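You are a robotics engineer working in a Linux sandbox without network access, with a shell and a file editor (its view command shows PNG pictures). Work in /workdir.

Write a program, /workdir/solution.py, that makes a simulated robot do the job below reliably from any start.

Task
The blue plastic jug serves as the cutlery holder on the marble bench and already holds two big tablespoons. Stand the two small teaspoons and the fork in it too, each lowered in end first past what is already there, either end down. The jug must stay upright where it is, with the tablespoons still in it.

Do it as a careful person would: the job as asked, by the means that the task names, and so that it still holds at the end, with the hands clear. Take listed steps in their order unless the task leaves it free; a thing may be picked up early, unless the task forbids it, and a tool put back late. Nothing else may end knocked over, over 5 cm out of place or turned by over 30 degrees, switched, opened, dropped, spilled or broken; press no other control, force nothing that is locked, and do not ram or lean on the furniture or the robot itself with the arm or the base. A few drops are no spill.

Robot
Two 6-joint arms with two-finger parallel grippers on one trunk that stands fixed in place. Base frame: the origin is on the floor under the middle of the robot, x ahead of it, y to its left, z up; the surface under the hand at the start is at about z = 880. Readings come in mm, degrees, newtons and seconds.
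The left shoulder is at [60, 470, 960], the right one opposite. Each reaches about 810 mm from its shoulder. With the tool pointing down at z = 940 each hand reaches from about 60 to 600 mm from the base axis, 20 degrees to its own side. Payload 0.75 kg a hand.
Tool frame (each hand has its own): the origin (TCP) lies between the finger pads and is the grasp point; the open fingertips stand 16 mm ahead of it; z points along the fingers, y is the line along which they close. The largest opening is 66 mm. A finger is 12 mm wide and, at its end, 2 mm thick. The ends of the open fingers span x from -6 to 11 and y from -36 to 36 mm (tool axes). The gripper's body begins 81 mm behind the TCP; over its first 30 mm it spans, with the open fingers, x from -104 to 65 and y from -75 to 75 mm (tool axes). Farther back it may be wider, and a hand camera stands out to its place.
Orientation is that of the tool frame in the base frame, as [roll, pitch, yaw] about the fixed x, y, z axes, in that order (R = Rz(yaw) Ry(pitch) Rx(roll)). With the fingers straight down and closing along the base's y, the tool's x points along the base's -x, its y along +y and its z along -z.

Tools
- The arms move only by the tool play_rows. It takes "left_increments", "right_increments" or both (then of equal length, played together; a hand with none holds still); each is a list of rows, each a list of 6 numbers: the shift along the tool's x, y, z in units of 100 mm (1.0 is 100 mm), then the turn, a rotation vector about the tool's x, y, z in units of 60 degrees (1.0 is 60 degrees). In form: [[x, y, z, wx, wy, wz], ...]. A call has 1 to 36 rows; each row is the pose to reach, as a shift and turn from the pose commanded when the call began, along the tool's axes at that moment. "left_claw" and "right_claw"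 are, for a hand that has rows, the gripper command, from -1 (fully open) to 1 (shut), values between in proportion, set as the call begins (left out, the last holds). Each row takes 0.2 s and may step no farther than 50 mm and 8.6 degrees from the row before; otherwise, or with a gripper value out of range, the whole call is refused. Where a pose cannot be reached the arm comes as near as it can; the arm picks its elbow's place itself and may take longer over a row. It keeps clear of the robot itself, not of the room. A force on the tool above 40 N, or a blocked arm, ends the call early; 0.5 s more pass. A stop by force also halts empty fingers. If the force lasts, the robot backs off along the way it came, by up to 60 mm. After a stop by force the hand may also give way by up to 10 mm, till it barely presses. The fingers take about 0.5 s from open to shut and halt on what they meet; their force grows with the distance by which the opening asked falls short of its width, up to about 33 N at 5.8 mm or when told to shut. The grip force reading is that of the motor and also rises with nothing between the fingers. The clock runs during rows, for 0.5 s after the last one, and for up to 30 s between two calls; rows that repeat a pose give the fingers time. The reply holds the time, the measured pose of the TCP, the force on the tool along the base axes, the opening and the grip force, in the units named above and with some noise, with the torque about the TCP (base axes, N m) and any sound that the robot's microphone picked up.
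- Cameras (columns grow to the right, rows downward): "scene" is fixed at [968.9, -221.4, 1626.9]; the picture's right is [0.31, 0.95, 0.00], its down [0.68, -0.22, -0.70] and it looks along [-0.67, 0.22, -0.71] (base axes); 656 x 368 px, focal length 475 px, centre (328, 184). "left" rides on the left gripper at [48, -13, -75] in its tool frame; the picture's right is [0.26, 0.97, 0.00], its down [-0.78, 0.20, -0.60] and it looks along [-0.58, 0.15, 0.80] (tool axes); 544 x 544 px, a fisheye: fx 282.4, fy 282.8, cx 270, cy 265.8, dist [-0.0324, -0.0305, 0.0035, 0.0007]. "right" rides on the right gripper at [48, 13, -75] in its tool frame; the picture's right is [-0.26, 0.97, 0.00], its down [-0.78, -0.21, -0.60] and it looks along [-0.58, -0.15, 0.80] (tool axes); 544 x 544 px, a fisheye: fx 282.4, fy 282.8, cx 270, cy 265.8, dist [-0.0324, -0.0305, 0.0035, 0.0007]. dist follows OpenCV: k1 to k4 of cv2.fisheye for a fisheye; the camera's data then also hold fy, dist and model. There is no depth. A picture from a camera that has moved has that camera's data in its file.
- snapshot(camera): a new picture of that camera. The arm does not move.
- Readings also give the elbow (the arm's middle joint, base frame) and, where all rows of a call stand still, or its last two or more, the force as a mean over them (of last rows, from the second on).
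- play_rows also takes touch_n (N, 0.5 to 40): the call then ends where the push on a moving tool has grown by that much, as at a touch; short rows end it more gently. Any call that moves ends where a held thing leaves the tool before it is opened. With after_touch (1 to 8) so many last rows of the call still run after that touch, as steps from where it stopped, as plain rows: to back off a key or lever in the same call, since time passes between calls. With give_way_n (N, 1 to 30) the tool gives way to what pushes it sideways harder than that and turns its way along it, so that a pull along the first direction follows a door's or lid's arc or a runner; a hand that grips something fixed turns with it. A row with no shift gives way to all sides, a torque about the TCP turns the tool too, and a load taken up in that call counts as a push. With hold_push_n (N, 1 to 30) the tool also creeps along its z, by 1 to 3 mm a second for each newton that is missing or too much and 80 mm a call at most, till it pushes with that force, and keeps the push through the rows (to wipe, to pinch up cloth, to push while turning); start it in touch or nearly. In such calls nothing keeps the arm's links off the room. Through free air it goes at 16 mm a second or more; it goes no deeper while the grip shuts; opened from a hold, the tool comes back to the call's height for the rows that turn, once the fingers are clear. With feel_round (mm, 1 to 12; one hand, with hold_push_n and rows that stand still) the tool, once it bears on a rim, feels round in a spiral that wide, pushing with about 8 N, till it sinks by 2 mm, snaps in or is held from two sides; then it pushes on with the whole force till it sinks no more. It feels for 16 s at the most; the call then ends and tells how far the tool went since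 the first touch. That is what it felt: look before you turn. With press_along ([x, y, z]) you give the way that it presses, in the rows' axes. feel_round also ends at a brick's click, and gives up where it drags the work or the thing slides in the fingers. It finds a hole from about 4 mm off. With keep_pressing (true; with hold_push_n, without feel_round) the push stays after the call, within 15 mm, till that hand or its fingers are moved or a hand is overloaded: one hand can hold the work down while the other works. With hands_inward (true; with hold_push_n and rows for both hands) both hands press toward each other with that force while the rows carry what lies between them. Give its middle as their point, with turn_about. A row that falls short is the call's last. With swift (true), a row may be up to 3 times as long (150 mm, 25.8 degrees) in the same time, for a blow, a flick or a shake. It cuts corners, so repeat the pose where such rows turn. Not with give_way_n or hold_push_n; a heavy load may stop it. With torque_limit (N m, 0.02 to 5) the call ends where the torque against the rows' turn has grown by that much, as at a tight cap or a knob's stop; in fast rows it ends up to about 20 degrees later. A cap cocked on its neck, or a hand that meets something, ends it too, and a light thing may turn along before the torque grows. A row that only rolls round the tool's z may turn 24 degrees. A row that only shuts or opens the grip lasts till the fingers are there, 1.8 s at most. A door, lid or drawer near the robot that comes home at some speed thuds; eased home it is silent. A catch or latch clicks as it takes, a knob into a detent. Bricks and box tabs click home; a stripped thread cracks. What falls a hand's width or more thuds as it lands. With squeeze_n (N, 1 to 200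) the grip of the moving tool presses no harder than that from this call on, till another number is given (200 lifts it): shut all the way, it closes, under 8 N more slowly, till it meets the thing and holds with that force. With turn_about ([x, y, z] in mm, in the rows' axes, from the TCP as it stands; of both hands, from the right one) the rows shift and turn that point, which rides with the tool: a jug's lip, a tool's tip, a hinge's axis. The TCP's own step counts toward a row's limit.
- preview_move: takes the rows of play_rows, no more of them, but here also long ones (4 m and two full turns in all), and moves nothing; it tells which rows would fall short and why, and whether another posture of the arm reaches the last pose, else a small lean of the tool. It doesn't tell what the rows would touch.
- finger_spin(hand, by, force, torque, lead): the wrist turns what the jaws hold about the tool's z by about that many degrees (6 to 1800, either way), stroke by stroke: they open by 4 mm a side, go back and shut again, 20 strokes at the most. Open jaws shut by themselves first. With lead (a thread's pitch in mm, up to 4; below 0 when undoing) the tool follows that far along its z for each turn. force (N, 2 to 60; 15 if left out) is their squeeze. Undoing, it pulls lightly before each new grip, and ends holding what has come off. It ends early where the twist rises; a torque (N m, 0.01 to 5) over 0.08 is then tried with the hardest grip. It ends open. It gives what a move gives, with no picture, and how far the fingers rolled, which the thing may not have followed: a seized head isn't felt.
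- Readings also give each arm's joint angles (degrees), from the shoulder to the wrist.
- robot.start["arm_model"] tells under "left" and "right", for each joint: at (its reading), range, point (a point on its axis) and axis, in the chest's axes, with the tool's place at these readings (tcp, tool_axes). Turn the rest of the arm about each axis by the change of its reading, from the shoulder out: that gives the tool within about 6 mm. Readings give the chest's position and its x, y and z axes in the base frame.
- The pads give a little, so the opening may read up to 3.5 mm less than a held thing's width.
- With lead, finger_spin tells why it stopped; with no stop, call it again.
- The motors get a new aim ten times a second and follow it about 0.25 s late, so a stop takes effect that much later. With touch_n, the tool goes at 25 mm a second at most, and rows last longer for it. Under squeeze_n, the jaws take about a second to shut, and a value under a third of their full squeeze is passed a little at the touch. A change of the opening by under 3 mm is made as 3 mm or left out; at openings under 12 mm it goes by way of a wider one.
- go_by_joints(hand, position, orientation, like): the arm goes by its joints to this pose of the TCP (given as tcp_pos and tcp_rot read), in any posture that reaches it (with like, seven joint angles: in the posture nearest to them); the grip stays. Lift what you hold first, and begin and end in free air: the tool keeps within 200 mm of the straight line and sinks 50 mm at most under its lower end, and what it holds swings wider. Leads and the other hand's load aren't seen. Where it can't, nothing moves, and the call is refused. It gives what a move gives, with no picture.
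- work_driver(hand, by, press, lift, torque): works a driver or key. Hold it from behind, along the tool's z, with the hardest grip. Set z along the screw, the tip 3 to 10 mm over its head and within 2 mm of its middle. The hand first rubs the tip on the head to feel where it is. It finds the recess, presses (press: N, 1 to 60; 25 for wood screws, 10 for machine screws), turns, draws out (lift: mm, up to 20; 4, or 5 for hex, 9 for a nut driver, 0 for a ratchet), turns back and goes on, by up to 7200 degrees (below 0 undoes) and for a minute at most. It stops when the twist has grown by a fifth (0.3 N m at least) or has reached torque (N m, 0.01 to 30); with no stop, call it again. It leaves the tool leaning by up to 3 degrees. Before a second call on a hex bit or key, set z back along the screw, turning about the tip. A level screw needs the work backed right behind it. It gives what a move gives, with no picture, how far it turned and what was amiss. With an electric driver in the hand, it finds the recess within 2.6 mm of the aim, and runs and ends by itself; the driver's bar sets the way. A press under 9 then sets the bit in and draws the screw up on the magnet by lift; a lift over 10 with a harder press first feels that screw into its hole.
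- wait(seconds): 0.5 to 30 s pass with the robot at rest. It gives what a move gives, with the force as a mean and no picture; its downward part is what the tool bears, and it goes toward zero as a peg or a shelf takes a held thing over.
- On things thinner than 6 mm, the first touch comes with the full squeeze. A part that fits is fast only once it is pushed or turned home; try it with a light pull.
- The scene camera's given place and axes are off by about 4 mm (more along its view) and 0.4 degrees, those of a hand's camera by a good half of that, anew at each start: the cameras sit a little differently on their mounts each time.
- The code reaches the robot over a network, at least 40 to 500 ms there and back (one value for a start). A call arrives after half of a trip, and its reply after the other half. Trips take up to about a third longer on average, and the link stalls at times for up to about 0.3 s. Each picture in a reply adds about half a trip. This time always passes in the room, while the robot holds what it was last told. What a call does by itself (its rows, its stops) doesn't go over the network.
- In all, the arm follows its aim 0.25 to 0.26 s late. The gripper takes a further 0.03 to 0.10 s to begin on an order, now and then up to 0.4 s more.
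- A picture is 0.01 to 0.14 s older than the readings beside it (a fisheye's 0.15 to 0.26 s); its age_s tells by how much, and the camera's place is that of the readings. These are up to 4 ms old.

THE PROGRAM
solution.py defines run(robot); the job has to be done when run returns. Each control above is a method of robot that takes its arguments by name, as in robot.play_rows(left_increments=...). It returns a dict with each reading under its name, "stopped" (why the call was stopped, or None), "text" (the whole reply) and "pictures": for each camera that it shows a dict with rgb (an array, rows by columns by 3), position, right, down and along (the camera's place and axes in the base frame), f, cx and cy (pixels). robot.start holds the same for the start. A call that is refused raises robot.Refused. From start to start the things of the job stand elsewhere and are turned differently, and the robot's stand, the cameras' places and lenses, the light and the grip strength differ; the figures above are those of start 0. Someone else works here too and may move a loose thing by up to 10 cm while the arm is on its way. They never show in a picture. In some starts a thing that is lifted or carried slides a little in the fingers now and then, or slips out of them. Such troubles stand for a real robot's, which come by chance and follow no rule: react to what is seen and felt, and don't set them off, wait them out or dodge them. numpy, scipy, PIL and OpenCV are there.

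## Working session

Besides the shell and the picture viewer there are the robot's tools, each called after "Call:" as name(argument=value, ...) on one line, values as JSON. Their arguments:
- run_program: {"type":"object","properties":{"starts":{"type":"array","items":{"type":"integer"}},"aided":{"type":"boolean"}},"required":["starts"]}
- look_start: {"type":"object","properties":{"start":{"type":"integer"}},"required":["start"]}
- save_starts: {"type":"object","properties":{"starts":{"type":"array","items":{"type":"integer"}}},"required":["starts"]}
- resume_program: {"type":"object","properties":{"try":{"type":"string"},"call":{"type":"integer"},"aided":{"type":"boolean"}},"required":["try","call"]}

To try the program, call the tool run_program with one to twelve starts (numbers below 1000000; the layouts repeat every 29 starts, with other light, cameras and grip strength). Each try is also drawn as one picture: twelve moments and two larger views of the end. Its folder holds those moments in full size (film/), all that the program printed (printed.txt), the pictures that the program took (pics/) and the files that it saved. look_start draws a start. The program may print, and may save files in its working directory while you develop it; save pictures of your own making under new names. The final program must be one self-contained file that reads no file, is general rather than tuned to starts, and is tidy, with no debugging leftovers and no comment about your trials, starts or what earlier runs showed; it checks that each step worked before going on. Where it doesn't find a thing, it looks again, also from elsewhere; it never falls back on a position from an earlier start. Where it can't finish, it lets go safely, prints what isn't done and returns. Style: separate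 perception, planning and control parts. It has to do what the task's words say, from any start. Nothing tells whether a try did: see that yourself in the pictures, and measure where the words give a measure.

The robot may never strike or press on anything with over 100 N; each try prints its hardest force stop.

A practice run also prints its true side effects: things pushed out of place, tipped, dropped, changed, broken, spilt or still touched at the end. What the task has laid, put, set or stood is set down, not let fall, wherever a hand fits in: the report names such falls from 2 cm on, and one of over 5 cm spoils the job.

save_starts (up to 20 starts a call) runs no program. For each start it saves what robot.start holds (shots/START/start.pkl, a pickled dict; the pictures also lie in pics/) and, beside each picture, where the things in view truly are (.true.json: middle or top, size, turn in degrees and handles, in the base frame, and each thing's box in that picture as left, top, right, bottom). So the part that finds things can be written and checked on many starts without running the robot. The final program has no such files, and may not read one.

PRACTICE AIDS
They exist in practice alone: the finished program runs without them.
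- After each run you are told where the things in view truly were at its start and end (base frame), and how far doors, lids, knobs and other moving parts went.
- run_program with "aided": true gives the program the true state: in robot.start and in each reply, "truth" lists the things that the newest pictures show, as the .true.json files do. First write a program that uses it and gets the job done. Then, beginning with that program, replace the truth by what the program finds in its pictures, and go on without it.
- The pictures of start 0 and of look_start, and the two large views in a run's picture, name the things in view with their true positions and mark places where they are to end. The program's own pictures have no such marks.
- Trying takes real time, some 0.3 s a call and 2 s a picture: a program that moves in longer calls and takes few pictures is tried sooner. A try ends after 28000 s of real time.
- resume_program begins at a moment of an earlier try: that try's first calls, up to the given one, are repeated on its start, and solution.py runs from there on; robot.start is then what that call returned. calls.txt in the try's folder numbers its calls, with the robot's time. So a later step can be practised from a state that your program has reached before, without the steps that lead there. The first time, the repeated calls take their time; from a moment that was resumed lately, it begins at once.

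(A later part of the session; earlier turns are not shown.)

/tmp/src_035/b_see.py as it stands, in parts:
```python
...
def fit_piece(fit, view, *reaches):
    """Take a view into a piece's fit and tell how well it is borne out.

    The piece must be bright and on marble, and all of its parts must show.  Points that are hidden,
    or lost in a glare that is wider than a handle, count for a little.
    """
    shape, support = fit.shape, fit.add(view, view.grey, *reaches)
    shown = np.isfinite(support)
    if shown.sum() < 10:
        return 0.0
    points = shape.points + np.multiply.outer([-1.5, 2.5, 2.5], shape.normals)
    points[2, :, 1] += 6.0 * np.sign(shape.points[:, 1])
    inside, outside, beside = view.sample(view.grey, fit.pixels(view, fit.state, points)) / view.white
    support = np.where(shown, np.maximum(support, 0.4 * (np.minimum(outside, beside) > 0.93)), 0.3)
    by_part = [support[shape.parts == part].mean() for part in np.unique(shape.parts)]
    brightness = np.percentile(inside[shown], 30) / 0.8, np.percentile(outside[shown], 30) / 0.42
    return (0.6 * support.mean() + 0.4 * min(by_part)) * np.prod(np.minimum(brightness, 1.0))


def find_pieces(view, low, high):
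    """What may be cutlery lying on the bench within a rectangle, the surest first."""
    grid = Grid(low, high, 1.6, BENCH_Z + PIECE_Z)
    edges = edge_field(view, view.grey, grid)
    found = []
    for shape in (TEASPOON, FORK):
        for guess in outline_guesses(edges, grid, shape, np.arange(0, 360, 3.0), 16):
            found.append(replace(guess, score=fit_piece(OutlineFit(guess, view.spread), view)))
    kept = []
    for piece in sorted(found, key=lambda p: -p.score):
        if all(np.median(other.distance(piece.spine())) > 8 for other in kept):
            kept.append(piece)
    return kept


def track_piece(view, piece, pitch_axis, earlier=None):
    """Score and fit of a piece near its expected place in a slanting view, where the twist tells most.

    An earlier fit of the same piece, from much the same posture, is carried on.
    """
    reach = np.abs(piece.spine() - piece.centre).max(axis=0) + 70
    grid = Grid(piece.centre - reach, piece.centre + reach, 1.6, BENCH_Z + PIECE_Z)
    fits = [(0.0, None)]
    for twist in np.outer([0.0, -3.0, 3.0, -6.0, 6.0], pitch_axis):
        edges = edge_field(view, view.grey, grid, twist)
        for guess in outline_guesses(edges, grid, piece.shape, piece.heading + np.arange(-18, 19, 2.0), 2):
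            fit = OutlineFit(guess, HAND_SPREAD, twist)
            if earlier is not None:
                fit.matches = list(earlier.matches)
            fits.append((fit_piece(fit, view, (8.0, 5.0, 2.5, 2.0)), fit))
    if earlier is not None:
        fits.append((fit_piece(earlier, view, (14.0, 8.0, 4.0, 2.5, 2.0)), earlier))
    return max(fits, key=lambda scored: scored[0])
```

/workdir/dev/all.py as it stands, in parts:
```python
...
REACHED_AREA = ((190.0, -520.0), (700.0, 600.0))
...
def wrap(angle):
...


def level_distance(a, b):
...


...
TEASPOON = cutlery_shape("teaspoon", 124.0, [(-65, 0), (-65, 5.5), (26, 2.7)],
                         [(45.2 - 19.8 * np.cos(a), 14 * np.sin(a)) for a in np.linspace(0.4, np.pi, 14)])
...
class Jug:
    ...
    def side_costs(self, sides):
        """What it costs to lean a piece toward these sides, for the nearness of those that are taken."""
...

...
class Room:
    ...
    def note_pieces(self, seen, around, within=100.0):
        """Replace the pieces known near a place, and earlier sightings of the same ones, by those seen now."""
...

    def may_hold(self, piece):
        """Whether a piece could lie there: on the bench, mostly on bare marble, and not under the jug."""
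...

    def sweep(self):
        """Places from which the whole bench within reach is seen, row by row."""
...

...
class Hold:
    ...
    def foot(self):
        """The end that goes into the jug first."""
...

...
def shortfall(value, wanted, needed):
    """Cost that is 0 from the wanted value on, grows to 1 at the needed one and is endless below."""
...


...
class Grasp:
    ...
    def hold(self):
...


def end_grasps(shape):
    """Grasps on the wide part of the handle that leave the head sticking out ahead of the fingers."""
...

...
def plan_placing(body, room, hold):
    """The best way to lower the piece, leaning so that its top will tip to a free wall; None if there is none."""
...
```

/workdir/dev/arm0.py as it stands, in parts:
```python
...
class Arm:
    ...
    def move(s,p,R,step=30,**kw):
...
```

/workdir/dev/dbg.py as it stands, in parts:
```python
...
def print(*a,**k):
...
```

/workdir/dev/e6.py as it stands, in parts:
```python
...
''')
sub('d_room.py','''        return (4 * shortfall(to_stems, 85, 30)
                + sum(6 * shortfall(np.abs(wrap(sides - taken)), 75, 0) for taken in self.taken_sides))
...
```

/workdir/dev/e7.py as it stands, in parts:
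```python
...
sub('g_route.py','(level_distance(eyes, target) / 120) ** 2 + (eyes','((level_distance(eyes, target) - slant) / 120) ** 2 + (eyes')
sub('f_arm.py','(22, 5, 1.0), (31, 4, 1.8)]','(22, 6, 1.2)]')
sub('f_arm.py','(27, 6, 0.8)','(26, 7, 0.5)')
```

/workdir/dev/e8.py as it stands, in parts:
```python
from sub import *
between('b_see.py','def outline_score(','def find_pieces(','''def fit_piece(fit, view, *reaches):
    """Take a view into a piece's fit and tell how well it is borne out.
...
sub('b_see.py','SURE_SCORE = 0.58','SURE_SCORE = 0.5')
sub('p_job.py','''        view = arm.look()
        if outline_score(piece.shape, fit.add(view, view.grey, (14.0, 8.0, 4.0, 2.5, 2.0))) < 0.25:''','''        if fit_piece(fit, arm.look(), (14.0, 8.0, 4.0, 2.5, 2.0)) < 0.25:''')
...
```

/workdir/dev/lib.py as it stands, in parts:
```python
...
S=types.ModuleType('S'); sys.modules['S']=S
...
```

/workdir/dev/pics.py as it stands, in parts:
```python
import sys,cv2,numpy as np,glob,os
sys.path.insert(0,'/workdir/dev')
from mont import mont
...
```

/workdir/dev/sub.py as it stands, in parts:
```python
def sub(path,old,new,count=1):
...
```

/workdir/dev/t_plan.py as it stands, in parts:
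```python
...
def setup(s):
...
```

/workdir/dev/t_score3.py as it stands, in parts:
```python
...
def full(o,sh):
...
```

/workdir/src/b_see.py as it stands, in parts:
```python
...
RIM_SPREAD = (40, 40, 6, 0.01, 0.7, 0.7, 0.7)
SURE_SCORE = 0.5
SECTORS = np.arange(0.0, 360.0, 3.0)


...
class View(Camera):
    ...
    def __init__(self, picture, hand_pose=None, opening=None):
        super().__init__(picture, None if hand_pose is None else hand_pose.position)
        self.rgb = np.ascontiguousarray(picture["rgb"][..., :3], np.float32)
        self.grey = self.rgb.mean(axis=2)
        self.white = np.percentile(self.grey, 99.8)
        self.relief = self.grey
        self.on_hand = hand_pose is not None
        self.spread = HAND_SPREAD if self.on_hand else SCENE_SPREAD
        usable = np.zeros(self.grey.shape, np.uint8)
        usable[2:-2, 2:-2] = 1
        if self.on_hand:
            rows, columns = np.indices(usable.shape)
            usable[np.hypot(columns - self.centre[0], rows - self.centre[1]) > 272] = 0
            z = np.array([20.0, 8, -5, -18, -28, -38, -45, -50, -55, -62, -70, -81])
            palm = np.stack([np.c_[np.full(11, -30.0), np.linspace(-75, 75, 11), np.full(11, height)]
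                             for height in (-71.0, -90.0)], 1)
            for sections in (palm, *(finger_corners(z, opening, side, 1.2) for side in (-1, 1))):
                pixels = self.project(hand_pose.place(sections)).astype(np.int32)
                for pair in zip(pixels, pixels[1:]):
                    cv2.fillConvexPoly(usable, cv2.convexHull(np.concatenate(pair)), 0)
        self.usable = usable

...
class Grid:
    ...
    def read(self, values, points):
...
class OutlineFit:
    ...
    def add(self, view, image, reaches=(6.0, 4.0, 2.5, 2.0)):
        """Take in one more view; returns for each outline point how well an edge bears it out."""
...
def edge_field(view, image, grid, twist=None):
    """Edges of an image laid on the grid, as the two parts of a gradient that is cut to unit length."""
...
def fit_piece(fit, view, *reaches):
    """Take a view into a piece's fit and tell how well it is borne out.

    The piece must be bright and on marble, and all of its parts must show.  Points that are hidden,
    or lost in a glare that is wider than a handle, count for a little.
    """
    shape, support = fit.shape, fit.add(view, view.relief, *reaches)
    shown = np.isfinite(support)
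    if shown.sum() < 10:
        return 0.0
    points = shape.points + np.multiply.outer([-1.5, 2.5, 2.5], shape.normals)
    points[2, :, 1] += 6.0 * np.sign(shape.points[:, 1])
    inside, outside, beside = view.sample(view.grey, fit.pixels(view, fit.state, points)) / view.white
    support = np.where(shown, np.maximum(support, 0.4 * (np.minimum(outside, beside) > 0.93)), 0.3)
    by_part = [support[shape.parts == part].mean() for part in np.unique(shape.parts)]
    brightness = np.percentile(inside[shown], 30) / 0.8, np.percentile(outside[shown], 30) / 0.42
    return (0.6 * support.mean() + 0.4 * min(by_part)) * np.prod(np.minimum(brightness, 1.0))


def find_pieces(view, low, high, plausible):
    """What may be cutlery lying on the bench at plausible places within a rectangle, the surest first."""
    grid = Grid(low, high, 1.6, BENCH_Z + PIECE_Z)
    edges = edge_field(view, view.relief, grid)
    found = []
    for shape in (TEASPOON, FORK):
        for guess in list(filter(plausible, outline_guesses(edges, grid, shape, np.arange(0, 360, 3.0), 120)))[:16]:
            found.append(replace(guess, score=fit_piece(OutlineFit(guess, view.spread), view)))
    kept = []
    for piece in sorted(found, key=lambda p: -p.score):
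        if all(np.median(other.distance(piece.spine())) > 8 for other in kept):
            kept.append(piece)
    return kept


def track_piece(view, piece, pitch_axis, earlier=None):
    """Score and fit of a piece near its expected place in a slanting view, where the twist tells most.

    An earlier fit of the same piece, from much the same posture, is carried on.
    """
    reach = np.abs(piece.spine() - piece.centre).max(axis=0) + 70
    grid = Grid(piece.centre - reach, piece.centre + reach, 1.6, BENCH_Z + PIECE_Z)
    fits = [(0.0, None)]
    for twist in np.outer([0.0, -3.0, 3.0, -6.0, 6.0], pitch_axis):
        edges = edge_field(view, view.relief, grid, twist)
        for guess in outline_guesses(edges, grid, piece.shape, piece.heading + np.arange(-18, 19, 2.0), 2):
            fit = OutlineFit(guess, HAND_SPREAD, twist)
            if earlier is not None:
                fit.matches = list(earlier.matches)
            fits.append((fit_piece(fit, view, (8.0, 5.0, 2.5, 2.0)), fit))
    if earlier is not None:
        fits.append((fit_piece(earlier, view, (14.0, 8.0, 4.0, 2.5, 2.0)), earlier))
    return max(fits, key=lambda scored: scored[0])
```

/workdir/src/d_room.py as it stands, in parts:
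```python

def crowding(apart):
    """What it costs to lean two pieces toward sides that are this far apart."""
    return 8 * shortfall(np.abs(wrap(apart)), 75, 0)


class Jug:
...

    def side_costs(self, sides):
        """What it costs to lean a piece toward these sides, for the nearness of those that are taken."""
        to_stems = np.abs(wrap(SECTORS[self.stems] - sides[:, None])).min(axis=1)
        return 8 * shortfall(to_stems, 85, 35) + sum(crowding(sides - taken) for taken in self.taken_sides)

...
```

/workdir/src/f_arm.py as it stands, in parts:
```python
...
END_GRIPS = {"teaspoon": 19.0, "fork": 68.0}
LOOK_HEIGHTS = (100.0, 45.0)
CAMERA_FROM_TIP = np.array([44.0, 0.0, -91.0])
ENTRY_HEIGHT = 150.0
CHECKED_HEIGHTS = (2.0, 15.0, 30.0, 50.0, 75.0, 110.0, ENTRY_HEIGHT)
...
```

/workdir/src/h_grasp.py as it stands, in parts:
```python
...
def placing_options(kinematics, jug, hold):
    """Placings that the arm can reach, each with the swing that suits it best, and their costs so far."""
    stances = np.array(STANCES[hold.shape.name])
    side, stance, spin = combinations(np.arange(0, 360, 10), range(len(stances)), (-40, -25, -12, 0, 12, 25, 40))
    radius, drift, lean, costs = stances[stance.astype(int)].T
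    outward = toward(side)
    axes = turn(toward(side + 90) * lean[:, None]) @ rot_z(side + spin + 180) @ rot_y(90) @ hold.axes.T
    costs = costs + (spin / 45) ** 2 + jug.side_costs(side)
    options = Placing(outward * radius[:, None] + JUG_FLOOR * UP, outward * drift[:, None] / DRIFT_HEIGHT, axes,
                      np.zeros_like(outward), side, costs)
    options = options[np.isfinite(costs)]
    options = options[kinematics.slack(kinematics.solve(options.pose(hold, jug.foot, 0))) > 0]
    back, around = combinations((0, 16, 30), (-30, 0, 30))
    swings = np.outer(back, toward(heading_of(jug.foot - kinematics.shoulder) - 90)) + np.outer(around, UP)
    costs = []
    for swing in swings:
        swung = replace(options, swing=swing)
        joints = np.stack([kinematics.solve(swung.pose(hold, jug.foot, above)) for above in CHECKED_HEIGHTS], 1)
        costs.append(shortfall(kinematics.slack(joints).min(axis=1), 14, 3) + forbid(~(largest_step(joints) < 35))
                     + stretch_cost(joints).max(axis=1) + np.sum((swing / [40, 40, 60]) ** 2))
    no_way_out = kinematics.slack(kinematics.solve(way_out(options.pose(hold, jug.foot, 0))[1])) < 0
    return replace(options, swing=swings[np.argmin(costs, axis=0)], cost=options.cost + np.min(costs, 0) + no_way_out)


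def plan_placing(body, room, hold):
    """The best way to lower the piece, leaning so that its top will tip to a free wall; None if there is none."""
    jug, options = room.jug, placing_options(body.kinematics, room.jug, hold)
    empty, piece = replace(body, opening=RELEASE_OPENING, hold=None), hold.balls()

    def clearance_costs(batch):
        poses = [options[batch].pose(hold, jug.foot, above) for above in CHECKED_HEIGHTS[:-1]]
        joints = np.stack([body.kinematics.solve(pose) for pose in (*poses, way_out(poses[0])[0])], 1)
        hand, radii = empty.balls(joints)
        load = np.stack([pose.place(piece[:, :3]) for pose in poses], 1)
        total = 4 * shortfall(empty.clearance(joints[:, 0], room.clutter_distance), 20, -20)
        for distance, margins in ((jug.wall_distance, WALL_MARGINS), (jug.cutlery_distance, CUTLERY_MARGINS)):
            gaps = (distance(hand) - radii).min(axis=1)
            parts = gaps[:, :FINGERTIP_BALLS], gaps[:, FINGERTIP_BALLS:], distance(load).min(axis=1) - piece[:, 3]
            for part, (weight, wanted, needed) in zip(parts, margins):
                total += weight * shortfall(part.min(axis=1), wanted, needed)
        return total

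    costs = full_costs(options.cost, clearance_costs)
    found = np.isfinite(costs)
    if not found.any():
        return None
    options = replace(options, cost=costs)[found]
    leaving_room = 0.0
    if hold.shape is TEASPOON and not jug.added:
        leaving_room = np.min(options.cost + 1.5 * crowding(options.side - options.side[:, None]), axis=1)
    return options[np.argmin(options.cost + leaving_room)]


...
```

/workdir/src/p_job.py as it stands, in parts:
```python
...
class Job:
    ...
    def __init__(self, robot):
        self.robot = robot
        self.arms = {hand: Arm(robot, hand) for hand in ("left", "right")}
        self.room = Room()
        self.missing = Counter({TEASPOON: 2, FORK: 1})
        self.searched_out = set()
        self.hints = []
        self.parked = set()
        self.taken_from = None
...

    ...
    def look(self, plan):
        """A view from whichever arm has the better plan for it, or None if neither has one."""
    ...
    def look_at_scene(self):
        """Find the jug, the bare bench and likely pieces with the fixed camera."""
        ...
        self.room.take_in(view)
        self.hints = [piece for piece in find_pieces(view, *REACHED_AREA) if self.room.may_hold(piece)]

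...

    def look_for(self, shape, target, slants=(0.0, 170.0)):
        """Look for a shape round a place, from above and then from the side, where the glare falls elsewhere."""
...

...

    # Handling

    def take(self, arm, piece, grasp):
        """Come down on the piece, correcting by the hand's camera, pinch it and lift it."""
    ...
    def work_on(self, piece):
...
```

```bash
cd /workdir/dev; python3 - <<'E'
import sys; sys.path.insert(0,'/workdir/dev')
from sub import *
sub('b_see.py',"        self.relief = self.grey\n","")
sub('b_see.py',"fit.add(view, view.relief, *reaches)","fit.add(view, view.grey, *reaches)")
sub('b_see.py',"edges = edge_field(view, view.relief, grid)","edges = edge_field(view, view.grey, grid)")
sub('b_see.py',"edges = edge_field(view, view.relief, grid, twist)","edges = edge_field(view, view.grey, grid, twist)")
sub('b_see.py',"SURE_SCORE = 0.5\n","SURE_SCORE = 0.5\nLIKELY_SCORE = 0.42\n")
sub('f_arm.py',"LOOK_HEIGHTS = (100.0, 45.0)\n","LOOK_HEIGHTS = (100.0, 45.0)\nLOOK_SLANTS = (0.0, 170.0)\n")
sub('p_job.py',"        self.hints = []\n","        self.hints, self.glimpses, self.misses = [], [], []\n")
sub('p_job.py',"self.hints = [piece for piece in find_pieces(view, *REACHED_AREA) if self.room.may_hold(piece)]","self.hints = find_pieces(view, *REACHED_AREA, self.room.may_hold)")
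s=open('/workdir/src/p_job.py').read()
a=s.index("    def look_for(self"); b=s.index("    # Handling")
s=s[:a]+'''    def trust(self, piece):
        """A sighting's score, less something for each time that nothing could be taken there."""
        return piece.score - 0.05 * sum(level_distance(piece.centre, missed) < 30 for missed in self.misses)

    def best(self, shape, sightings, least):
        """The three most trusted sightings of a shape, if they are above some level."""
        fitting = [piece for piece in sightings if piece.shape is shape and self.trust(piece) > least]
        return sorted(fitting, key=self.trust, reverse=True)[:3]

    def look_for(self, shape, target, slants=LOOK_SLANTS):
        """Look for a shape round a place, from above and then from the side, where the glare falls elsewhere."""
        for slant in slants:
            view = self.look(partial(plan_bench_look, target=target, slant=slant))
            seen = [] if view is None else find_pieces(view, target - 210, target + 210, self.room.may_hold)
            self.glimpses += seen
            sure = [piece for piece in seen if self.trust(piece) > SURE_SCORE]
            self.room.note_pieces(sure, target)
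            if sure := [piece for piece in sure if piece.shape is shape]:
                return min(sure, key=lambda piece: level_distance(piece.centre, target))
        return None

    def look_round(self, shape, places, slants=LOOK_SLANTS):
        """The first piece of this shape that shows round these places, seen from close by; else None."""
        for index, target in enumerate(places):
            if any(level_distance(target, earlier) < 40 for earlier in places[:index]):
                continue
            piece = self.look_for(shape, target, slants)
            if piece and level_distance(piece.centre, target) > 110:
                piece = self.look_for(shape, piece.centre)
            if piece:
                return piece
        return None

    def follow_hints(self, shape, least):
        """Look for a shape where it was last seen from close by, and where the fixed camera suggests."""
        known = [piece for piece in self.room.pieces if piece.shape is shape]
        return self.look_round(shape, [piece.centre for piece in known + self.best(shape, self.hints, least)])

    def search(self, shape):
        """Look for a shape all over the bench, from above and from the side; at last, make do with a glimpse."""
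        self.look_at_scene()
        self.glimpses = []
        piece = self.follow_hints(shape, 0.35)
        for slant in LOOK_SLANTS:
            piece = piece or self.look_round(shape, self.room.sweep(), [slant])
            piece = piece or self.look_round(shape, [it.centre for it in self.best(shape, self.glimpses, LIKELY_SCORE)])
        return piece or next(iter(self.best(shape, self.glimpses, LIKELY_SCORE)), None)

    def next_piece(self):
        """The piece to work on, teaspoons first; None once a last look finds the bench clear of them."""
        for shape in self.missing:
            if self.missing[shape] > 0 and shape not in self.searched_out:
                if piece := self.follow_hints(shape, 0.35) or self.search(shape):
                    return piece
                self.searched_out.add(shape)
        self.look_at_scene()
        return next(filter(None, (self.follow_hints(shape, 0.4) for shape in self.missing)), None)

'''+s[b:]
open('/workdir/src/p_job.py','w').write(s)
E
grep -n "find_pieces" ../src/*.py; sed -n '/def work_on/,/def work(/p' ../src/p_job.py
```

```text
../src/b_see.py:229:def find_pieces(view, low, high, plausible):
../src/p_job.py:57:        self.hints = find_pieces(view, *REACHED_AREA, self.room.may_hold)
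../src/p_job.py:90:            seen = [] if view is None else find_pieces(view, target - 210, target + 210, self.room.may_hold)
    def work_on(self, piece):
        bodies = {hand: arm.body for hand, arm in self.arms.items()}
        move = plan_move(bodies, self.room, piece, self.spent_spots, self.failures)
        if move is None:
            raise Setback(f"the {piece.shape.name} cannot be taken where it lies")
        arm = self.use(move.hand)
        self.failures[approach(move.hand, move.grasp)] += 1
        self.take(arm, piece, move.grasp)
        if move.spot is None:
            self.stand_in_jug(arm)
            self.spent_spots, self.failures = [], Counter()
        else:
            self.lay_down(arm, move.spot)
            self.spent_spots.append(move.spot)
            self.failures[approach(move.hand, move.grasp)] -= 1

    def work(self):
```

```bash
cd /workdir/dev; python3 - <<'E'
import sys; sys.path.insert(0,'/workdir/dev')
from sub import *
sub('p_job.py','''    def work_on(self, piece):
        bodies''','''    def work_on(self, piece):
        """Make the next move with a piece; its place and the approach count as failed until they have worked."""
        self.misses.append(piece.centre)
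        bodies''')
sub('p_job.py','''        self.take(arm, piece, move.grasp)
''','''        self.take(arm, piece, move.grasp)
        self.misses = [missed for missed in self.misses if level_distance(missed, piece.centre) > 30]
        self.hints = [hint for hint in self.hints if level_distance(hint.centre, piece.centre) > 40]
''')
E
cd ..; awk 'length>120' src/*.py; cat dev/t_plan.py; cat dev/t_lean.py; python3 dev/t_lean.py 037
```

```text
from lib import *
def setup(s):
    st,T=start(s); v=start_view(st,'scene'); room=Room(); foot=find_jug(v); room.jug=Jug(foot)
    J=[x for x in T if x['name']=='measuring jug']
    if not J: return None
    y=J[0]['yaw']; d=wrap(SECTORS-y); room.jug.set_sectors((d>-4)&(d<30),abs(d)<4)
    room.pieces=[Piece(TEASPOON if t['name']=='teaspoon' else FORK,np.r_[t['centre'][:2],884],t['yaw']+90) for t in T if t['name'] in('teaspoon','fork')]
    room.pieces.sort(key=lambda p:p.shape.length)
    room.take_in(v)
    # stand-in for hand views
    X=room.grid.points; cl=[t for t in T if t['name'] in('tea glass','arak glass','coffee cup')]
    if cl: room.votes[(X[...,0]<cl[0]['centre'][0]-65)&(X[...,0]>room.front_edge)]=1
    room.update_clutter()
    B={h:Body(Kinematics(st,h),np.array([48,13*(1 if h=='right' else -1),-75.])) for h in('left','right')}
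    return room,B,y
if __name__=='__main__':
  for s in range(int(sys.argv[1]),int(sys.argv[2])):
    r=setup(s)
    if not r: continue
    room,B,y=r; out=f'{s:2d} e{room.front_edge:.0f}'; t0=time.time()
    for p in list(room.pieces):
        m=plan_move(B,room,p,[],Counter()); out+=' | '+p.shape.name[0]
        if m and m.spot:
            out+=f' R({m.hand[0]}{m.cost:.1f})'; room.pieces[[q is p for q in room.pieces].index(True)]=p=m.spot; m=plan_move(B,room,p,[p],Counter())
        if not m or m.spot: out+=' NONE'; continue
        h=m.grasp.hold(); pl=plan_placing(B[m.hand],room,h); b=replace(B[m.hand],opening=19)
        q=b.kinematics.solve(pl.pose(h,room.jug.foot,0))
        out+=f' {m.hand[0]}{m.grasp.lean:.0f} c{m.cost:.1f}/{pl.cost:.1f} s{wrap(pl.side-y):4.0f} r{np.hypot(*pl.foot[:2]):.0f}+{45*np.linalg.norm(pl.slope):.0f} w{np.linalg.norm(pl.swing):.0f} l{np.degrees(np.arccos(abs((pl.axes@h.axes)[2,0]))):.0f} g{b.clearance(q,room.things_distance):.0f} E{b.kinematics.solve(pl.pose(h,room.jug.foot,CHECKED_HEIGHTS))[:,2].min():.0f}'
        room.jug.add(pl.resting(p.shape,pl.side)); room.pieces=[q for q in room.pieces if q is not p]
    print(out,f'{time.time()-t0:.0f}s',flush=True)
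import sys,re,glob,math
for a in sys.argv[1:]:
  for d in sorted(glob.glob(f'/workdir/runs/{a}_*'),key=lambda d:int(d.split('start')[1])):
    try: L=open(d+'/trace.txt').read().replace('[ ','[').split('\n')
    except: continue
    held=None; out=[]; pend=None; seen=[]
    for i,l in enumerate(L):
        if 'held #' in l: held=l
        if 'plan_move' in l: mv=l
        if 'find_pivot' in l: piv=l.split('#')[1].split()[1]
        if 'placed' in l and held:
            m=re.search(r'dyaw(\S+) dtilt(\S+) \[(\d+)',held); f=[float(x) for x in re.search(r'placed \[([^\]]*)\]',l)[1].split()]
            side=float(re.search(r'side (\S+)',l)[1]); dr=re.search(r'drift(\d+)',l)
            v=lambda k:[float(x) for x in re.search(k+r' \[([^\]]*)\]',held)[1].replace(',',' ').split()]
            try:
                c=[a+b-j for a,b,j in zip(v(' model'),v('true-model'),v('jug'))]; cs=f"c(r{math.hypot(*c):.0f} s{math.degrees(math.atan2(c[1],c[0]))%360:.0f})"
            except Exception: cs=''
            held=None; B=[]
            for k in L[i+1:i+14]:
                if 'in jug teaspoon' in k or 'in jug fork' in k: B.append((k.split('in jug ')[1][0],*map(int,re.search(r'r(\d+) side(\d+) z(\d+).*tilt(\d+)',k).groups())))
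                if 'plan_move' in k: break
            out.append(f"{'t' if 'from19' in mv else 'f'} r{math.hypot(*f[:2]):.0f}+{dr[1] if dr else ''} s{side:.0f} p{piv} "+(f"dt{m[2]} z{int(m[3])-884}" if m else '?')+f' {cs} -> '+' '.join(f'{b[0]}(r{b[1]} s{b[2]} z{b[3]})' for b in B))
    print(d[14:],'\n     '.join(out))
037_start116 t r21+8 s40 p3 dt-1 z2 c(r36 s48) -> t(r38 s48 z946)
     t r21+8 s0 p8 dt-2 z-1 c(r35 s5) -> t(r36 s5 z945) t(r19 s129 z932)
     f r22+0 s60 p0 dt-1 z152  -> t(r37 s2 z945) t(r13 s138 z929) f(r48 s61 z1001)
037_start120 t r21+4 s0 p2 dt0 z0 c(r38 s0) -> t(r38 s5 z945)
     t r18+0 s60 p3 dt-1 z-1 c(r33 s63) -> t(r34 s63 z944) t(r38 s5 z945)
     f r22+0 s130 p0 dt2 z4 c(r40 s130) -> t(r34 s63 z944) t(r38 s5 z945) f(r44 s121 z979)
037_start125 t r21+8 s290 p3 dt-5 z0 c(r34 s294) -> t(r35 s294 z945)
     t r18+0 s0 p0 dt1 z-1 c(r30 s351) -> t(r31 s351 z944) t(r36 s293 z945)
     f r22+0 s60 p0 dt5 z1 c(r42 s62) -> t(r32 s358 z944) t(r36 s293 z945) f(r44 s58 z978)
037_start127 t r21+4 s10 p3 dt1 z-1 c(r34 s10) -> t(r31 s48 z943)
     t r21+4 s350 p0 dt4 z144  -> t(r20 s105 z937) t(r31 s33 z940)
     f r26+0 s340 p5 dt-2 z-1  -> t(r20 s123 z936) t(r15 s70 z930) f(r41 s337 z976)
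037_start130 t r21+8 s280 p4 dt-2 z0 c(r32 s279) -> t(r34 s278 z945)
     t r21+4 s10 p7 dt2 z2 c(r34 s17) -> t(r35 s277 z945) t(r36 s14 z945)
     f r26+0 s90 p0 dt5 z0 c(r46 s90) -> t(r35 s277 z945) t(r37 s14 z945) f(r47 s88 z980)
037_start131 f r26+0 s80 p0 dt1 z15  -> f(r44 s87 z979)
     t r21+8 s60 p0 dt0 z2  -> t(r35 s66 z945) f(r44 s87 z979)
037_start139 t r21+8 s320 p3 dt0 z0 c(r33 s322) -> t(r36 s324 z945)
     t r21+8 s310 p2 dt3 z135 c(r21 s289) -> t(r9 s243 z928) t(r3 s72 z926)
     f r26+0 s10 p0 dt2 z0 c(r46 s4) -> t(r13 s241 z929) t(r3 s72 z926) f(r46 s6 z980)
037_start141 t r21+8 s290 p2 dt1 z0  -> t(r35 s290 z945)
     t r21+4 s350 p5 dt-2 z-1 c(r35 s352) -> t(r35 s352 z945) t(r35 s290 z945)
     f r22+0 s30 p0 dt-3 z2 c(r40 s35) -> t(r36 s352 z945) t(r36 s293 z945) f(r44 s27 z978)
037_start145 t r21+4 s20 p8 dt-2 z1  -> t(r34 s14 z945)
     t r19+5 s350 p6 dt4 z147  -> t(r7 s117 z927) t(r9 s58 z928)
     f r22+0 s60 p0 dt0 z0 c(r41 s54) -> t(r6 s108 z927) t(r10 s53 z928) f(r43 s36 z978)
037_start146 t r21+4 s0 p0 dt3 z0 c(r34 s0) -> t(r37 s0 z945)
     t r21+8 s330 p5 dt1 z20 c(r39 s331) -> t(r43 s319 z946) t(r8 s113 z927)
     f r22+0 s60 p0 dt2 z7 c(r34 s60) -> t(r43 s319 z946) t(r7 s106 z927) f(r42 s31 z978)
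```

```bash
cd /workdir/dev; grep -h "set_sectors" ../runs/037_start{116,145,146,127,139}/trace.txt | cut -c1-120 | awk 'NR%7==1' ; cat > t_sides.py <<'E'
from t_plan import *
import S
def side_table(room,B,shape):
    res={}
    orig=S.full_costs
    for hand,body in B.items():
        for g in end_grasps(shape):
            rec={}
            def fc(costs,check):
                total=np.full(len(costs),np.inf); idx=np.flatnonzero(np.isfinite(costs))
                for k in range(0,len(idx),200): total[idx[k:k+200]]=costs[idx[k:k+200]]+check(idx[k:k+200])
                rec['t']=total; return total
            S.full_costs=fc; po=S.placing_options
            def po2(*a): rec['o']=po(*a); return rec['o']
            S.placing_options=po2
            plan_placing(body,room,g.hold()); S.full_costs=orig; S.placing_options=po
            o=rec['o']
            for s in np.unique(o.side):
                c=rec['t'][o.side==s].min()-room.jug.side_costs(np.array([s]))[0]
                if c<res.get(s,(np.inf,))[0]: res[s]=(c,hand[0],room.jug.side_costs(np.array([s]))[0])
    return res
if __name__=='__main__':
  for s in map(int,sys.argv[1:]):
    room,B,y=setup(s); print('L',s,'jug',room.jug.foot[:2],'stems',wrap(y-4),wrap(y+30))
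    t=side_table(room,B,TEASPOON); print('  ',' '.join(f'{wrap(k):.0f}:{v[1]}{v[0]:.1f}+{v[2]:.1f}' for k,v in sorted(t.items(),key=lambda kv:wrap(kv[0])) if v[0]<25))
E
python3 t_sides.py 0 1 11 23 2>&1 | cut -c1-600
```

```text
[   20] set_sectors stems [267, 273, 279, 285, 291] handle [267. 270.] 
[   20] set_sectors stems [270, 276, 282, 288, 294] handle [267. 270.] 
[  352] set_sectors stems [264, 270, 279, 285] handle [267. 270.] 
[  306] set_sectors stems [237, 243, 249, 255] handle [225. 228.] 
[  296] set_sectors stems [243, 249, 267, 273] handle [240. 243.] 
[  162] set_sectors stems [117, 123, 129, 135, 141] handle [120.] 
L 0 jug [530.2 102.2] stems -92.0 -58.0
   -20:l6.8+6.5 -10:l6.6+3.9 0:l7.2+2.0 10:l7.9+0.7 20:l8.8+0.1 30:l11.4+0.0
L 1 jug [509.2  76.5] stems -141.0 -107.0
   -70:l6.9+7.1 -60:l6.6+4.4 -50:l6.9+2.3 -40:l8.3+0.9 -30:l5.0+0.2 -20:l6.0+0.0 -10:l7.3+0.0 0:l9.7+0.0 10:l10.0+0.0 20:l11.6+0.0
L 11 jug [455.5  84.8] stems -122.0 -88.0
   -50:l7.4+6.5 -40:l7.8+3.9 -30:l6.4+2.0 -20:l6.1+0.7 -10:l5.2+0.1 0:l5.8+0.0 10:l6.5+0.0 20:l7.2+0.0 30:l8.5+0.0 40:l7.8+0.0 50:l8.8+0.0 60:l22.4+0.0
L 23 jug [445.3  13.8] stems 113.0 147.0
   -90:l10.6+0.0 -70:l10.0+0.0 -30:l10.9+0.0 -10:l11.2+0.0 10:r11.9+0.0 20:r8.0+0.0 30:r7.5+0.0 40:r6.9+0.4 50:r10.8+1.4 60:r7.8+3.1 70:r7.9+5.4
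```

```bash
cd /workdir/dev; cp ../src/h_grasp.py /tmp/h_grasp.bak; sed -i 's/(-40, -25, -12, 0, 12, 25, 40))/np.arange(-75, 76, 15))/' ../src/h_grasp.py; python3 t_sides.py 0 1 11 23 2>&1 | cut -c1-600; cp /tmp/h_grasp.bak ../src/h_grasp.py
```

```text
L 0 jug [530.2 102.2] stems -92.0 -58.0
   -20:l6.8+6.5 -10:l6.6+3.9 0:l7.2+2.0 10:l7.9+0.7 20:l9.3+0.1 30:l9.2+0.0 40:l17.9+0.0
L 1 jug [509.2  76.5] stems -141.0 -107.0
   -70:l6.9+7.1 -60:l6.6+4.4 -50:l6.9+2.3 -40:l9.0+0.9 -30:l5.0+0.2 -20:l6.0+0.0 -10:l7.3+0.0 0:l9.7+0.0 10:l10.2+0.0 20:l10.6+0.0 30:l13.9+0.0
L 11 jug [455.5  84.8] stems -122.0 -88.0
   -50:l7.4+6.5 -40:l8.4+3.9 -30:l6.4+2.0 -20:l6.1+0.7 -10:l5.2+0.1 0:l6.0+0.0 10:l6.5+0.0 20:l7.2+0.0 30:l9.4+0.0 40:l8.4+0.0 50:l8.3+0.0 60:l12.1+0.0
L 23 jug [445.3  13.8] stems 113.0 147.0
   -90:l10.6+0.0 -70:l18.8+0.0 -60:l10.9+0.0 -40:l9.3+0.0 -30:l18.4+0.0 -10:l11.2+0.0 0:r20.1+0.0 10:r10.6+0.0 20:r7.7+0.0 30:r7.5+0.0 40:r6.9+0.4 50:r12.6+1.4 60:r7.8+3.1 70:r7.9+5.4
```

```bash
cd /workdir/dev; grep -h "plan_move\|placed\|set_sectors\|find_pivot\|in jug t\|find_pieces" ../runs/037_start139/trace.txt | cut -c1-150; grep -h "plan_move\|placed\|find_pivot" ../runs/037_start127/trace.txt | cut -c1-150
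```

```text
[   12] find_pieces #0 f(540,-178,111)0.70 t(388,294,84)0.62 t(454,165,-3)0.41 t(628,-387,-87)0.26 (4.5s)
[   21] set_sectors stems [120, 126, 132, 138, 144] handle [120.] 
[   21]    in jug tablespoon r41 side121 z971 [880.0, 1061.0] tilt95
[   21]    in jug tablespoon r30 side140 z964 [884.0, 1045.0] tilt117
[   24] find_pieces #2 t(399,294,84)0.75 t(470,168,-177)0.48 f(420,435,39)0.16 f(354,294,90)0.11 (2.3s)
[   24] plan_move left c21.5 from49 lean0 spin0 roll0 t(440,400,75)0.00 
[   82] find_pieces #6 t(446,400,75)0.68 t(446,478,-123)0.18 f(481,580,30)0.18 t(361,571,-162)0.17 (2.4s)
[   82] plan_move left c18.1 from19 lean48.0 spin0.0 roll0.0  
[  124] find_pivot #12 3 
[  155] placed [ 16.1 -13.5   4. ] side 320.0 swing [-12.2 -10.4   0. ] c14.4 drift8
[  155] set_sectors stems [120, 126, 132, 138, 144] handle [120.] 
[  162] set_sectors stems [117, 123, 129, 135, 141] handle [120.] 
[  162]    in jug teaspoon r36 side324 z945 [883.0, 1008.0] tilt79
[  162]    in jug tablespoon r41 side121 z971 [880.0, 1061.0] tilt95
[  162]    in jug tablespoon r30 side140 z964 [884.0, 1045.0] tilt117
[  165] find_pieces #21 f(418,435,39)0.18 f(353,315,90)0.16 f(345,476,93)0.16 f(414,272,51)0.14 (2.2s)
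[  172] find_pieces #22 t(465,176,-174)0.70 t(359,220,-84)0.18 f(353,342,90)0.17 f(286,388,-84)0.11 (2.2s)
[  178] find_pieces #23 t(461,162,-177)0.55 f(362,2,90)0.24 t(381,22,111)0.22 f(375,71,102)0.20 (2.3s)
[  178] plan_move left c29.1 from49 lean0 spin180 roll0 t(470,190,-105)0.00 
[  237] find_pieces #27 t(474,190,-105)0.83 t(569,346,-123)0.14 f(276,294,-81)0.14 f(359,175,-84)0.13 (2.4s)
[  237] plan_move left c25.6 from19 lean48.0 spin0.0 roll0.0  
[  290] find_pivot #33 2 
[  326] placed [ 13.5 -16.1   4. ] side 310.0 swing [-12.2 -10.4   0. ] c26.9 drift8
[  326] set_sectors stems [117, 123, 129, 135, 141] handle [120.] 
[  332] set_sectors stems [93, 99, 117, 123, 129, 135, 141, 147] handle [120.] 
[  332]    in jug teaspoon r9 side243 z928 [880.0, 976.0] tilt133
[  332]    in jug teaspoon r3 side72 z926 [881.0, 970.0] tilt138
[  332]    in jug tablespoon r41 side121 z971 [880.0, 1061.0] tilt95
[  332]    in jug tablespoon r30 side140 z964 [883.0, 1045.0] tilt117
[  332] placed [ 13.5 -16.1   4. ] side 178.5 swing [-12.2 -10.4   0. ] c26.9 drift8
[  332] set_sectors stems [93, 99, 117, 123, 129, 135, 141, 147] handle [120.] 
[  346] find_pieces #41 f(540,-186,114)0.80 f(737,-330,3)0.24 t(481,-226,-141)0.23 f(358,-352,-90)0.22 (2.4s)
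[  346] plan_move right c9.6 from73 lean0 spin0 roll-16 f(530,-170,90)0.00 
[  415] find_pieces #45 f(539,-177,90)0.85 f(522,-172,-99)0.18 t(731,-97,57)0.17 t(512,-220,30)0.15 (2.3s)
[  415] plan_move right c4.9 from68 lean43.0 spin0.0 roll0.0  
[  460] find_pivot #51 0 
[  494] placed [25.6  4.5  4. ] side 10.0 swing [ 12.4 -10.2   0. ] c4.9 drift0
[  494] set_sectors stems [93, 99, 117, 123, 129, 135, 141, 147] handle [120.] 
[  501] set_sectors stems [114, 135, 141] handle [120.] 
[  501]    in jug teaspoon r13 side241 z929 [884.0, 974.0] tilt137
[  501]    in jug teaspoon r3 side72 z926 [881.0, 970.0] tilt139
[  501]    in jug tablespoon r29 side139 z964 [883.0, 1044.0] tilt117
[  501]    in jug tablespoon r40 side113 z970 [880.0, 1061.0] tilt90
[  512] find_pieces #60 f(345,115,87)0.27 t(628,-387,-87)0.26 t(368,-10,177)0.24 f(627,-483,-90)0.22 (5.8s)
[   25] plan_move left c11.0 from49 lean0 spin0 roll0 t(380,310,75)0.00 
[   77] plan_move left c6.8 from19 lean43.0 spin0.0 roll0.0  
[  125] find_pivot #12 3 
[  153] placed [20.7  3.6  4. ] side 10.0 swing [-11.2 -11.4   0. ] c7.5 drift4
[  160] placed [20.7  3.6  4. ] side 64.5 swing [-11.2 -11.4   0. ] c7.5 drift4
[  163] plan_move left c9.1 from65 lean0 spin0 roll0 t(470,370,60)0.00 
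[  229] plan_move left c5.7 from19 lean48.0 spin0.0 roll0.0  
[  278] find_pivot #31 0 
[  296] placed [20.7 -3.6  4. ] side 350.0 swing [-11.1 -11.6   0. ] c5.6 drift4
[  303] placed [20.7 -3.6  4. ] side 135.0 swing [-11.1 -11.6   0. ] c5.6 drift4
[  316] plan_move right c19.8 from96 lean0 spin0 roll0 f(380,-170,-75)0.00 
[  374] plan_move left c6.8 from68 lean37.0 spin0.0 roll0.0  
[  424] find_pivot #49 5 
[  456] placed [24.4 -8.9  4. ] side 340.0 swing [-11.1 -11.6   0. ] c3.9 drift0
```

```bash
cd /workdir/dev; (python3 t_plan.py 0 15 > /tmp/p0a.txt 2>&1 & python3 t_plan.py 15 29 > /tmp/p0b.txt 2>&1; wait); cat /tmp/p0a.txt /tmp/p0b.txt | sed -E 's/ w[0-9]+ l[0-9]+ g-?[0-9]+ E[0-9]+//g'
```

```text
 0 e287 | t l48 c9.1/8.9 s 108 r21+8 | t l43 c13.4/13.4 s  78 r18+0 | f R(r12.9) l48 c8.9/8.9 s 148 r22+0 1s
 1 e356 | t l43 c9.4/9.2 s  87 r18+0 | t R(l13.1) l48 c9.7/9.7 s 127 r19+5 | f l48 c5.6/5.2 s-173 r22+0 2s
 2 e269 | t R(l10.2) l48 c7.0/7.0 s -90 r21+8 | t R(l11.9) l48 c7.9/7.9 s-150 r18+0 | f R(r9.1) l48 c5.4/5.4 s 150 r22+0 5s
 3 e293 | t R(l10.8) l48 c6.3/6.3 s-144 r18+0 | t l48 c5.5/5.5 s -84 r21+8 | f l48 c5.4/5.4 s 156 r17+0 3s
 4 e242 | t l43 c6.5/6.0 s 112 r21+4 | t R(l13.6) l48 c8.6/8.6 s 162 r18+0 | f r48 c4.3/4.3 s-128 r22+0 3s
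 5 e248 | t l48 c5.4/5.4 s 105 r21+8 | t l48 c5.2/5.2 s -75 r21+8 | f R(r5.5) l48 c1.9/1.8 s-145 r26+0 3s
 6 e290 | t l43 c7.4/7.1 s -91 r21+8 | t R(l12.2) l48 c7.9/7.9 s-141 r18+0 | f r37 c7.8/7.8 s 109 r26+0 3s
 7 e350 | t R(l9.1) l48 c5.8/5.8 s 117 r21+4 | t R(l11.6) l48 c8.2/8.2 s -73 r18+0 | f R(r10.9) r43 c6.6/6.6 s 177 r26+0 5s
 8 e296 | t R(l10.4) l48 c6.0/6.0 s-151 r18+0 | t l48 c5.1/5.1 s -81 r21+8 | f R(r14.4) r43 c11.2/11.2 s-101 r22+0 4s
 9 e350 | t l48 c8.2/6.1 s 177 r21+0 | t R(l9.8) l48 c5.5/5.5 s 107 r21+8 | f R(l16.4) l48 c4.9/4.9 s-123 r26+0 3s
10 e269 | t l48 c6.4/6.4 s 174 r21+0 | t R(l9.6) l48 c5.6/5.6 s 104 r21+8 | f r37 c8.7/8.6 s-126 r26+0 2s
11 e296 | t R(l11.5) l43 c7.5/7.5 s 118 r21+8 | t R(l12.9) l48 c9.5/9.5 s 158 r18+0 | f R(r14.4) l48 c8.8/8.7 s-172 r22+0 4s
12 e341 | t l48 c6.4/6.3 s 118 r21+4 | t l48 c5.8/5.8 s -82 r21+8 | f r43 c11.0/11.0 s 178 r22+0 2s
13 e293 | t l48 c6.1/5.3 s 105 r21+4 | t l48 c8.7/8.7 s 155 r18+0 | f R(r13.3) l48 c8.9/8.8 s-175 r22+0 2s
14 e257 | t r48 c9.6/6.4 s-121 r21+0 | t R(l14.8) l37 c11.1/11.1 s 109 r21+4 | f R(r7.5) r48 c4.2/4.2 s 169 r22+0 5s
15 e308 | t l48 c7.5/7.5 s -86 r21+4 | t l37 c15.0/13.7 s -56 r18+0 | f R(r5.6) r43 c2.5/2.5 s 124 r26+0 3s
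16 e266 | t l48 c7.4/6.8 s-143 r18+0 | t R(l9.6) l48 c5.2/5.2 s -83 r21+8 | f r43 c2.8/2.1 s 127 r26+0 3s
17 e251 | t l48 c6.1/5.8 s 174 r21+0 | t l48 c5.5/5.5 s 104 r21+8 | f r37 c3.0/2.4 s -96 r26+0 2s
18 e284 | t R(l11.1) l48 c5.4/5.4 s -84 r21+8 | t l48 c4.8/4.8 s 156 r21+0 | f R(r8.4) l43 c4.0/3.7 s-144 r22+0 5s
19 e356 | t R(l9.9) l48 c6.4/6.4 s 167 r18+0 | t R(l8.9) l48 c5.6/5.6 s 107 r21+8 | f R(r16.3) l48 c9.4/8.0 s-143 r17+0 4s
21 e248 | t R(l8.8) l48 c5.4/5.4 s -77 r21+8 | t l48 c7.4/6.6 s 153 r21+0 | f r48 c7.1/7.1 s-127 r22+0 4s
22 e302 | t l48 c6.3/6.3 s 172 r18+0 | t R(l9.0) l48 c5.7/5.7 s 102 r21+4 | f R(r14.0) r43 c10.9/10.9 s-108 r22+0 3s
23 e344 | t R(l13.3) l48 c10.0/10.0 s 173 r21+4 | t R(l15.9) l48 c11.9/11.9 s-127 r21+0 | f R(r8.8) r37 c4.0/4.0 s -77 r26+0 5s
24 e278 | t l48 c5.4/5.4 s -84 r21+8 | t l48 c6.7/6.7 s 156 r21+0 | f R(r6.3) l48 c2.8/2.8 s-144 r26+0 2s
25 e242 | t l43 c8.6/8.6 s 105 r21+8 | t R(l14.9) l48 c9.5/9.5 s 175 r21+4 | f R(r9.8) r37 c6.6/6.6 s-125 r26+0 3s
26 e272 | t l48 c5.3/5.3 s 109 r21+8 | t l48 c4.8/4.8 s -81 r21+8 | f R(r5.6) l48 c2.0/2.0 s 169 r26+0 2s
27 e296 | t R(l9.9) l48 c6.4/6.4 s-146 r18+0 | t R(l9.5) l48 c5.7/5.7 s -86 r21+8 | f R(r6.5) r37 c2.7/2.7 s 104 r26+0 5s
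28 e251 | t l48 c5.5/5.5 s 106 r21+8 | t R(l11.4) l48 c8.2/8.2 s -74 r18+0 | f r43 c3.4/3.4 s-174 r22+0 3s
```

```bash
cd /workdir/dev; python3 - <<'E'
import sys; sys.path.insert(0,'/workdir/dev')
from sub import *
sub('d_room.py','''def crowding(apart):
    """What it costs to lean two pieces toward sides that are this far apart."""
    return 8 * shortfall(np.abs(wrap(apart)), 75, 0)
''','''def crowding(shape, apart):
    """What it costs to lean a piece toward a side that is this far from another's; spoon bowls need room."""
    costs = {"teaspoon": (12.0, 9.0, 4.0, 0.5, 0.0), "fork": (8.0, 1.7, 0.9, 0.3, 0.0)}[shape.name]
    return np.interp(np.abs(wrap(apart)), (0, 40, 50, 60, 75), costs)
''')
sub('d_room.py',"def side_costs(self, sides):","def side_costs(self, shape, sides):")
sub('d_room.py',"sum(crowding(sides - taken) for","sum(crowding(shape, sides - taken) for")
sub('h_grasp.py',"jug.side_costs(side)","jug.side_costs(hold.shape, side)")
sub('h_grasp.py',"options.cost + 1.5 * crowding(options.side - options.side[:, None])","options.cost + 1.5 * crowding(TEASPOON, options.side - options.side[:, None])")
E
sed -i 's/side_costs(np.array/side_costs(shape,np.array/g' t_sides.py
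(python3 t_plan.py 0 15 > /tmp/p1a.txt 2>&1 & python3 t_plan.py 15 29 > /tmp/p1b.txt 2>&1; wait); f(){ cat $@ | sed -E 's/ w[0-9]+ l[0-9]+ g-?[0-9]+ E[0-9]+//g; s/ [0-9]+s$//'; }; s(){ f $@ | sed -E 's/c[0-9.]+\/[0-9.]+//g; s/R\([a-z0-9.]+\)/R/g'; }; f /tmp/p1?.txt > /tmp/n.txt; diff <(s /tmp/p0?.txt) <(s /tmp/p1?.txt) | grep '^>' | awk '{print $2}' | while read k; do grep -E "^ ?$k e" /tmp/n.txt; done
```

```text
 0 e287 | t l37 c9.9/9.9 s  88 r18+0 | t l48 c20.2/20.2 s 108 r21+8 | f R(r13.1) l48 c9.1/9.1 s 148 r22+0
 1 e356 | t l48 c10.2/10.0 s 147 r21+0 | t l37 c11.7/10.9 s  87 r18+0 | f l48 c7.0/6.6 s-163 r22+0
 4 e242 | t l43 c6.5/6.0 s 112 r21+4 | t R(l15.3) l48 c10.4/10.4 s 172 r18+0 | f r48 c4.9/4.9 s-118 r22+0
 5 e248 | t l48 c5.4/5.4 s 105 r21+8 | t l48 c5.2/5.2 s -75 r21+8 | f R(r5.5) l48 c1.9/1.8 s-165 r22+0
 6 e290 | t l48 c7.5/7.1 s-151 r21+0 | t R(l9.2) l48 c4.8/4.8 s -81 r21+8 | f r37 c7.8/7.8 s 109 r26+0
11 e296 | t l37 c12.5/9.8 s  88 r18+0 | t R(l11.3) l48 c8.0/8.0 s 158 r18+0 | f R(r14.7) l48 c9.1/9.1 s-172 r22+0
13 e293 | t l48 c6.1/5.3 s 105 r21+4 | t l48 c9.4/9.4 s 165 r18+0 | f R(r14.7) l48 c10.3/10.2 s 135 r22+0
15 e308 | t l48 c15.6/15.6 s  74 r19+5 | t l37 c10.7/9.5 s -66 r18+0 | f R(r6.1) r43 c2.9/2.9 s 144 r26+0
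23 e344 | t R(l13.9) l48 c10.6/10.6 s 153 r21+0 | t R(l15.2) l48 c11.2/11.2 s-127 r21+0 | f R(r8.8) r37 c4.0/4.0 s -77 r26+0
```

```bash
cd /workdir/dev; python3 - <<'E'
import sys; sys.path.insert(0,'/workdir/dev')
from sub import *
sub('d_room.py','''        return 8 * shortfall(to_stems, 85, 35) + sum(crowding(shape, sides - taken) for taken in self.taken_sides)
''','''        return (8 * shortfall(to_stems, 85, 35) + 25 * shortfall(to_stems, 57, 35)
                + sum(crowding(shape, sides - taken) for taken in self.taken_sides))
''')
E
(python3 t_plan.py 0 15 > /tmp/p2a.txt 2>&1 & python3 t_plan.py 15 29 > /tmp/p2b.txt 2>&1; wait); f(){ cat $@ | sed -E 's/ w[0-9]+ l[0-9]+ g-?[0-9]+ E[0-9]+//g; s/ [0-9]+s$//'; }; s(){ f $@ | sed -E 's/c[0-9.]+\/[0-9.]+//g; s/R\([a-z0-9.]+\)/R/g'; }; f /tmp/p2?.txt > /tmp/n.txt; diff <(s /tmp/p1?.txt) <(s /tmp/p2?.txt) | grep '^>' | awk '{print $2}' | while read k; do grep -E "^ ?$k e" /tmp/n.txt; done; python3 t_sides.py 15; cat build.sh; cd ..; dev/build.sh dev/dbg.py
```

```text
 0 e287 | t l43 c9.3/9.2 s  88 r18+0 | t l48 c20.2/20.2 s 108 r21+8 | f R(r13.1) l48 c9.1/9.1 s 148 r22+0
 1 e356 | t l43 c6.9/6.8 s 107 r21+4 | t R(l19.7) l48 c16.3/16.3 s 157 r18+0 | f l48 c9.8/9.4 s-173 r22+0
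 6 e290 | t l43 c7.4/7.1 s -91 r21+8 | t R(l12.6) l48 c8.2/8.2 s-151 r18+0 | f r37 c7.8/7.8 s 109 r26+0
11 e296 | t R(l11.5) l43 c7.5/7.5 s 118 r21+8 | t R(l16.7) l48 c13.4/13.4 s 168 r18+0 | f R(r17.2) l37 c11.3/9.6 s  98 r26+0
15 e308 | t l48 c7.5/7.5 s -86 r21+4 | t R(l19.8) r48 c9.9/7.0 s 114 r21+8 | f R(r8.2) r43 c5.0/5.0 s 164 r22+0
L 15 jug [416.  23.] stems -48.0 -14.0
   -140:l15.5+0.0 -130:l7.5+0.0 -120:l7.8+0.3 -110:l7.5+1.3 -100:l6.5+3.1 -90:l6.5+12.6 -80:l6.5+33.0 20:l8.1+33.0 30:r7.2+12.6 40:r6.7+3.1 50:r10.0+1.3 60:r7.9+0.3 70:r7.0+0.0 80:r7.1+0.0 90:r10.2+0.0 100:r11.9+0.0 110:r15.8+0.0
#!/bin/bash
# usage: build.sh [extra files appended]
cd /workdir; cat src/[a-y]_*.py "$@" > solution.py; python3 -m py_compile solution.py && wc -l solution.py; rm -rf __pycache__
1898 solution.py
```

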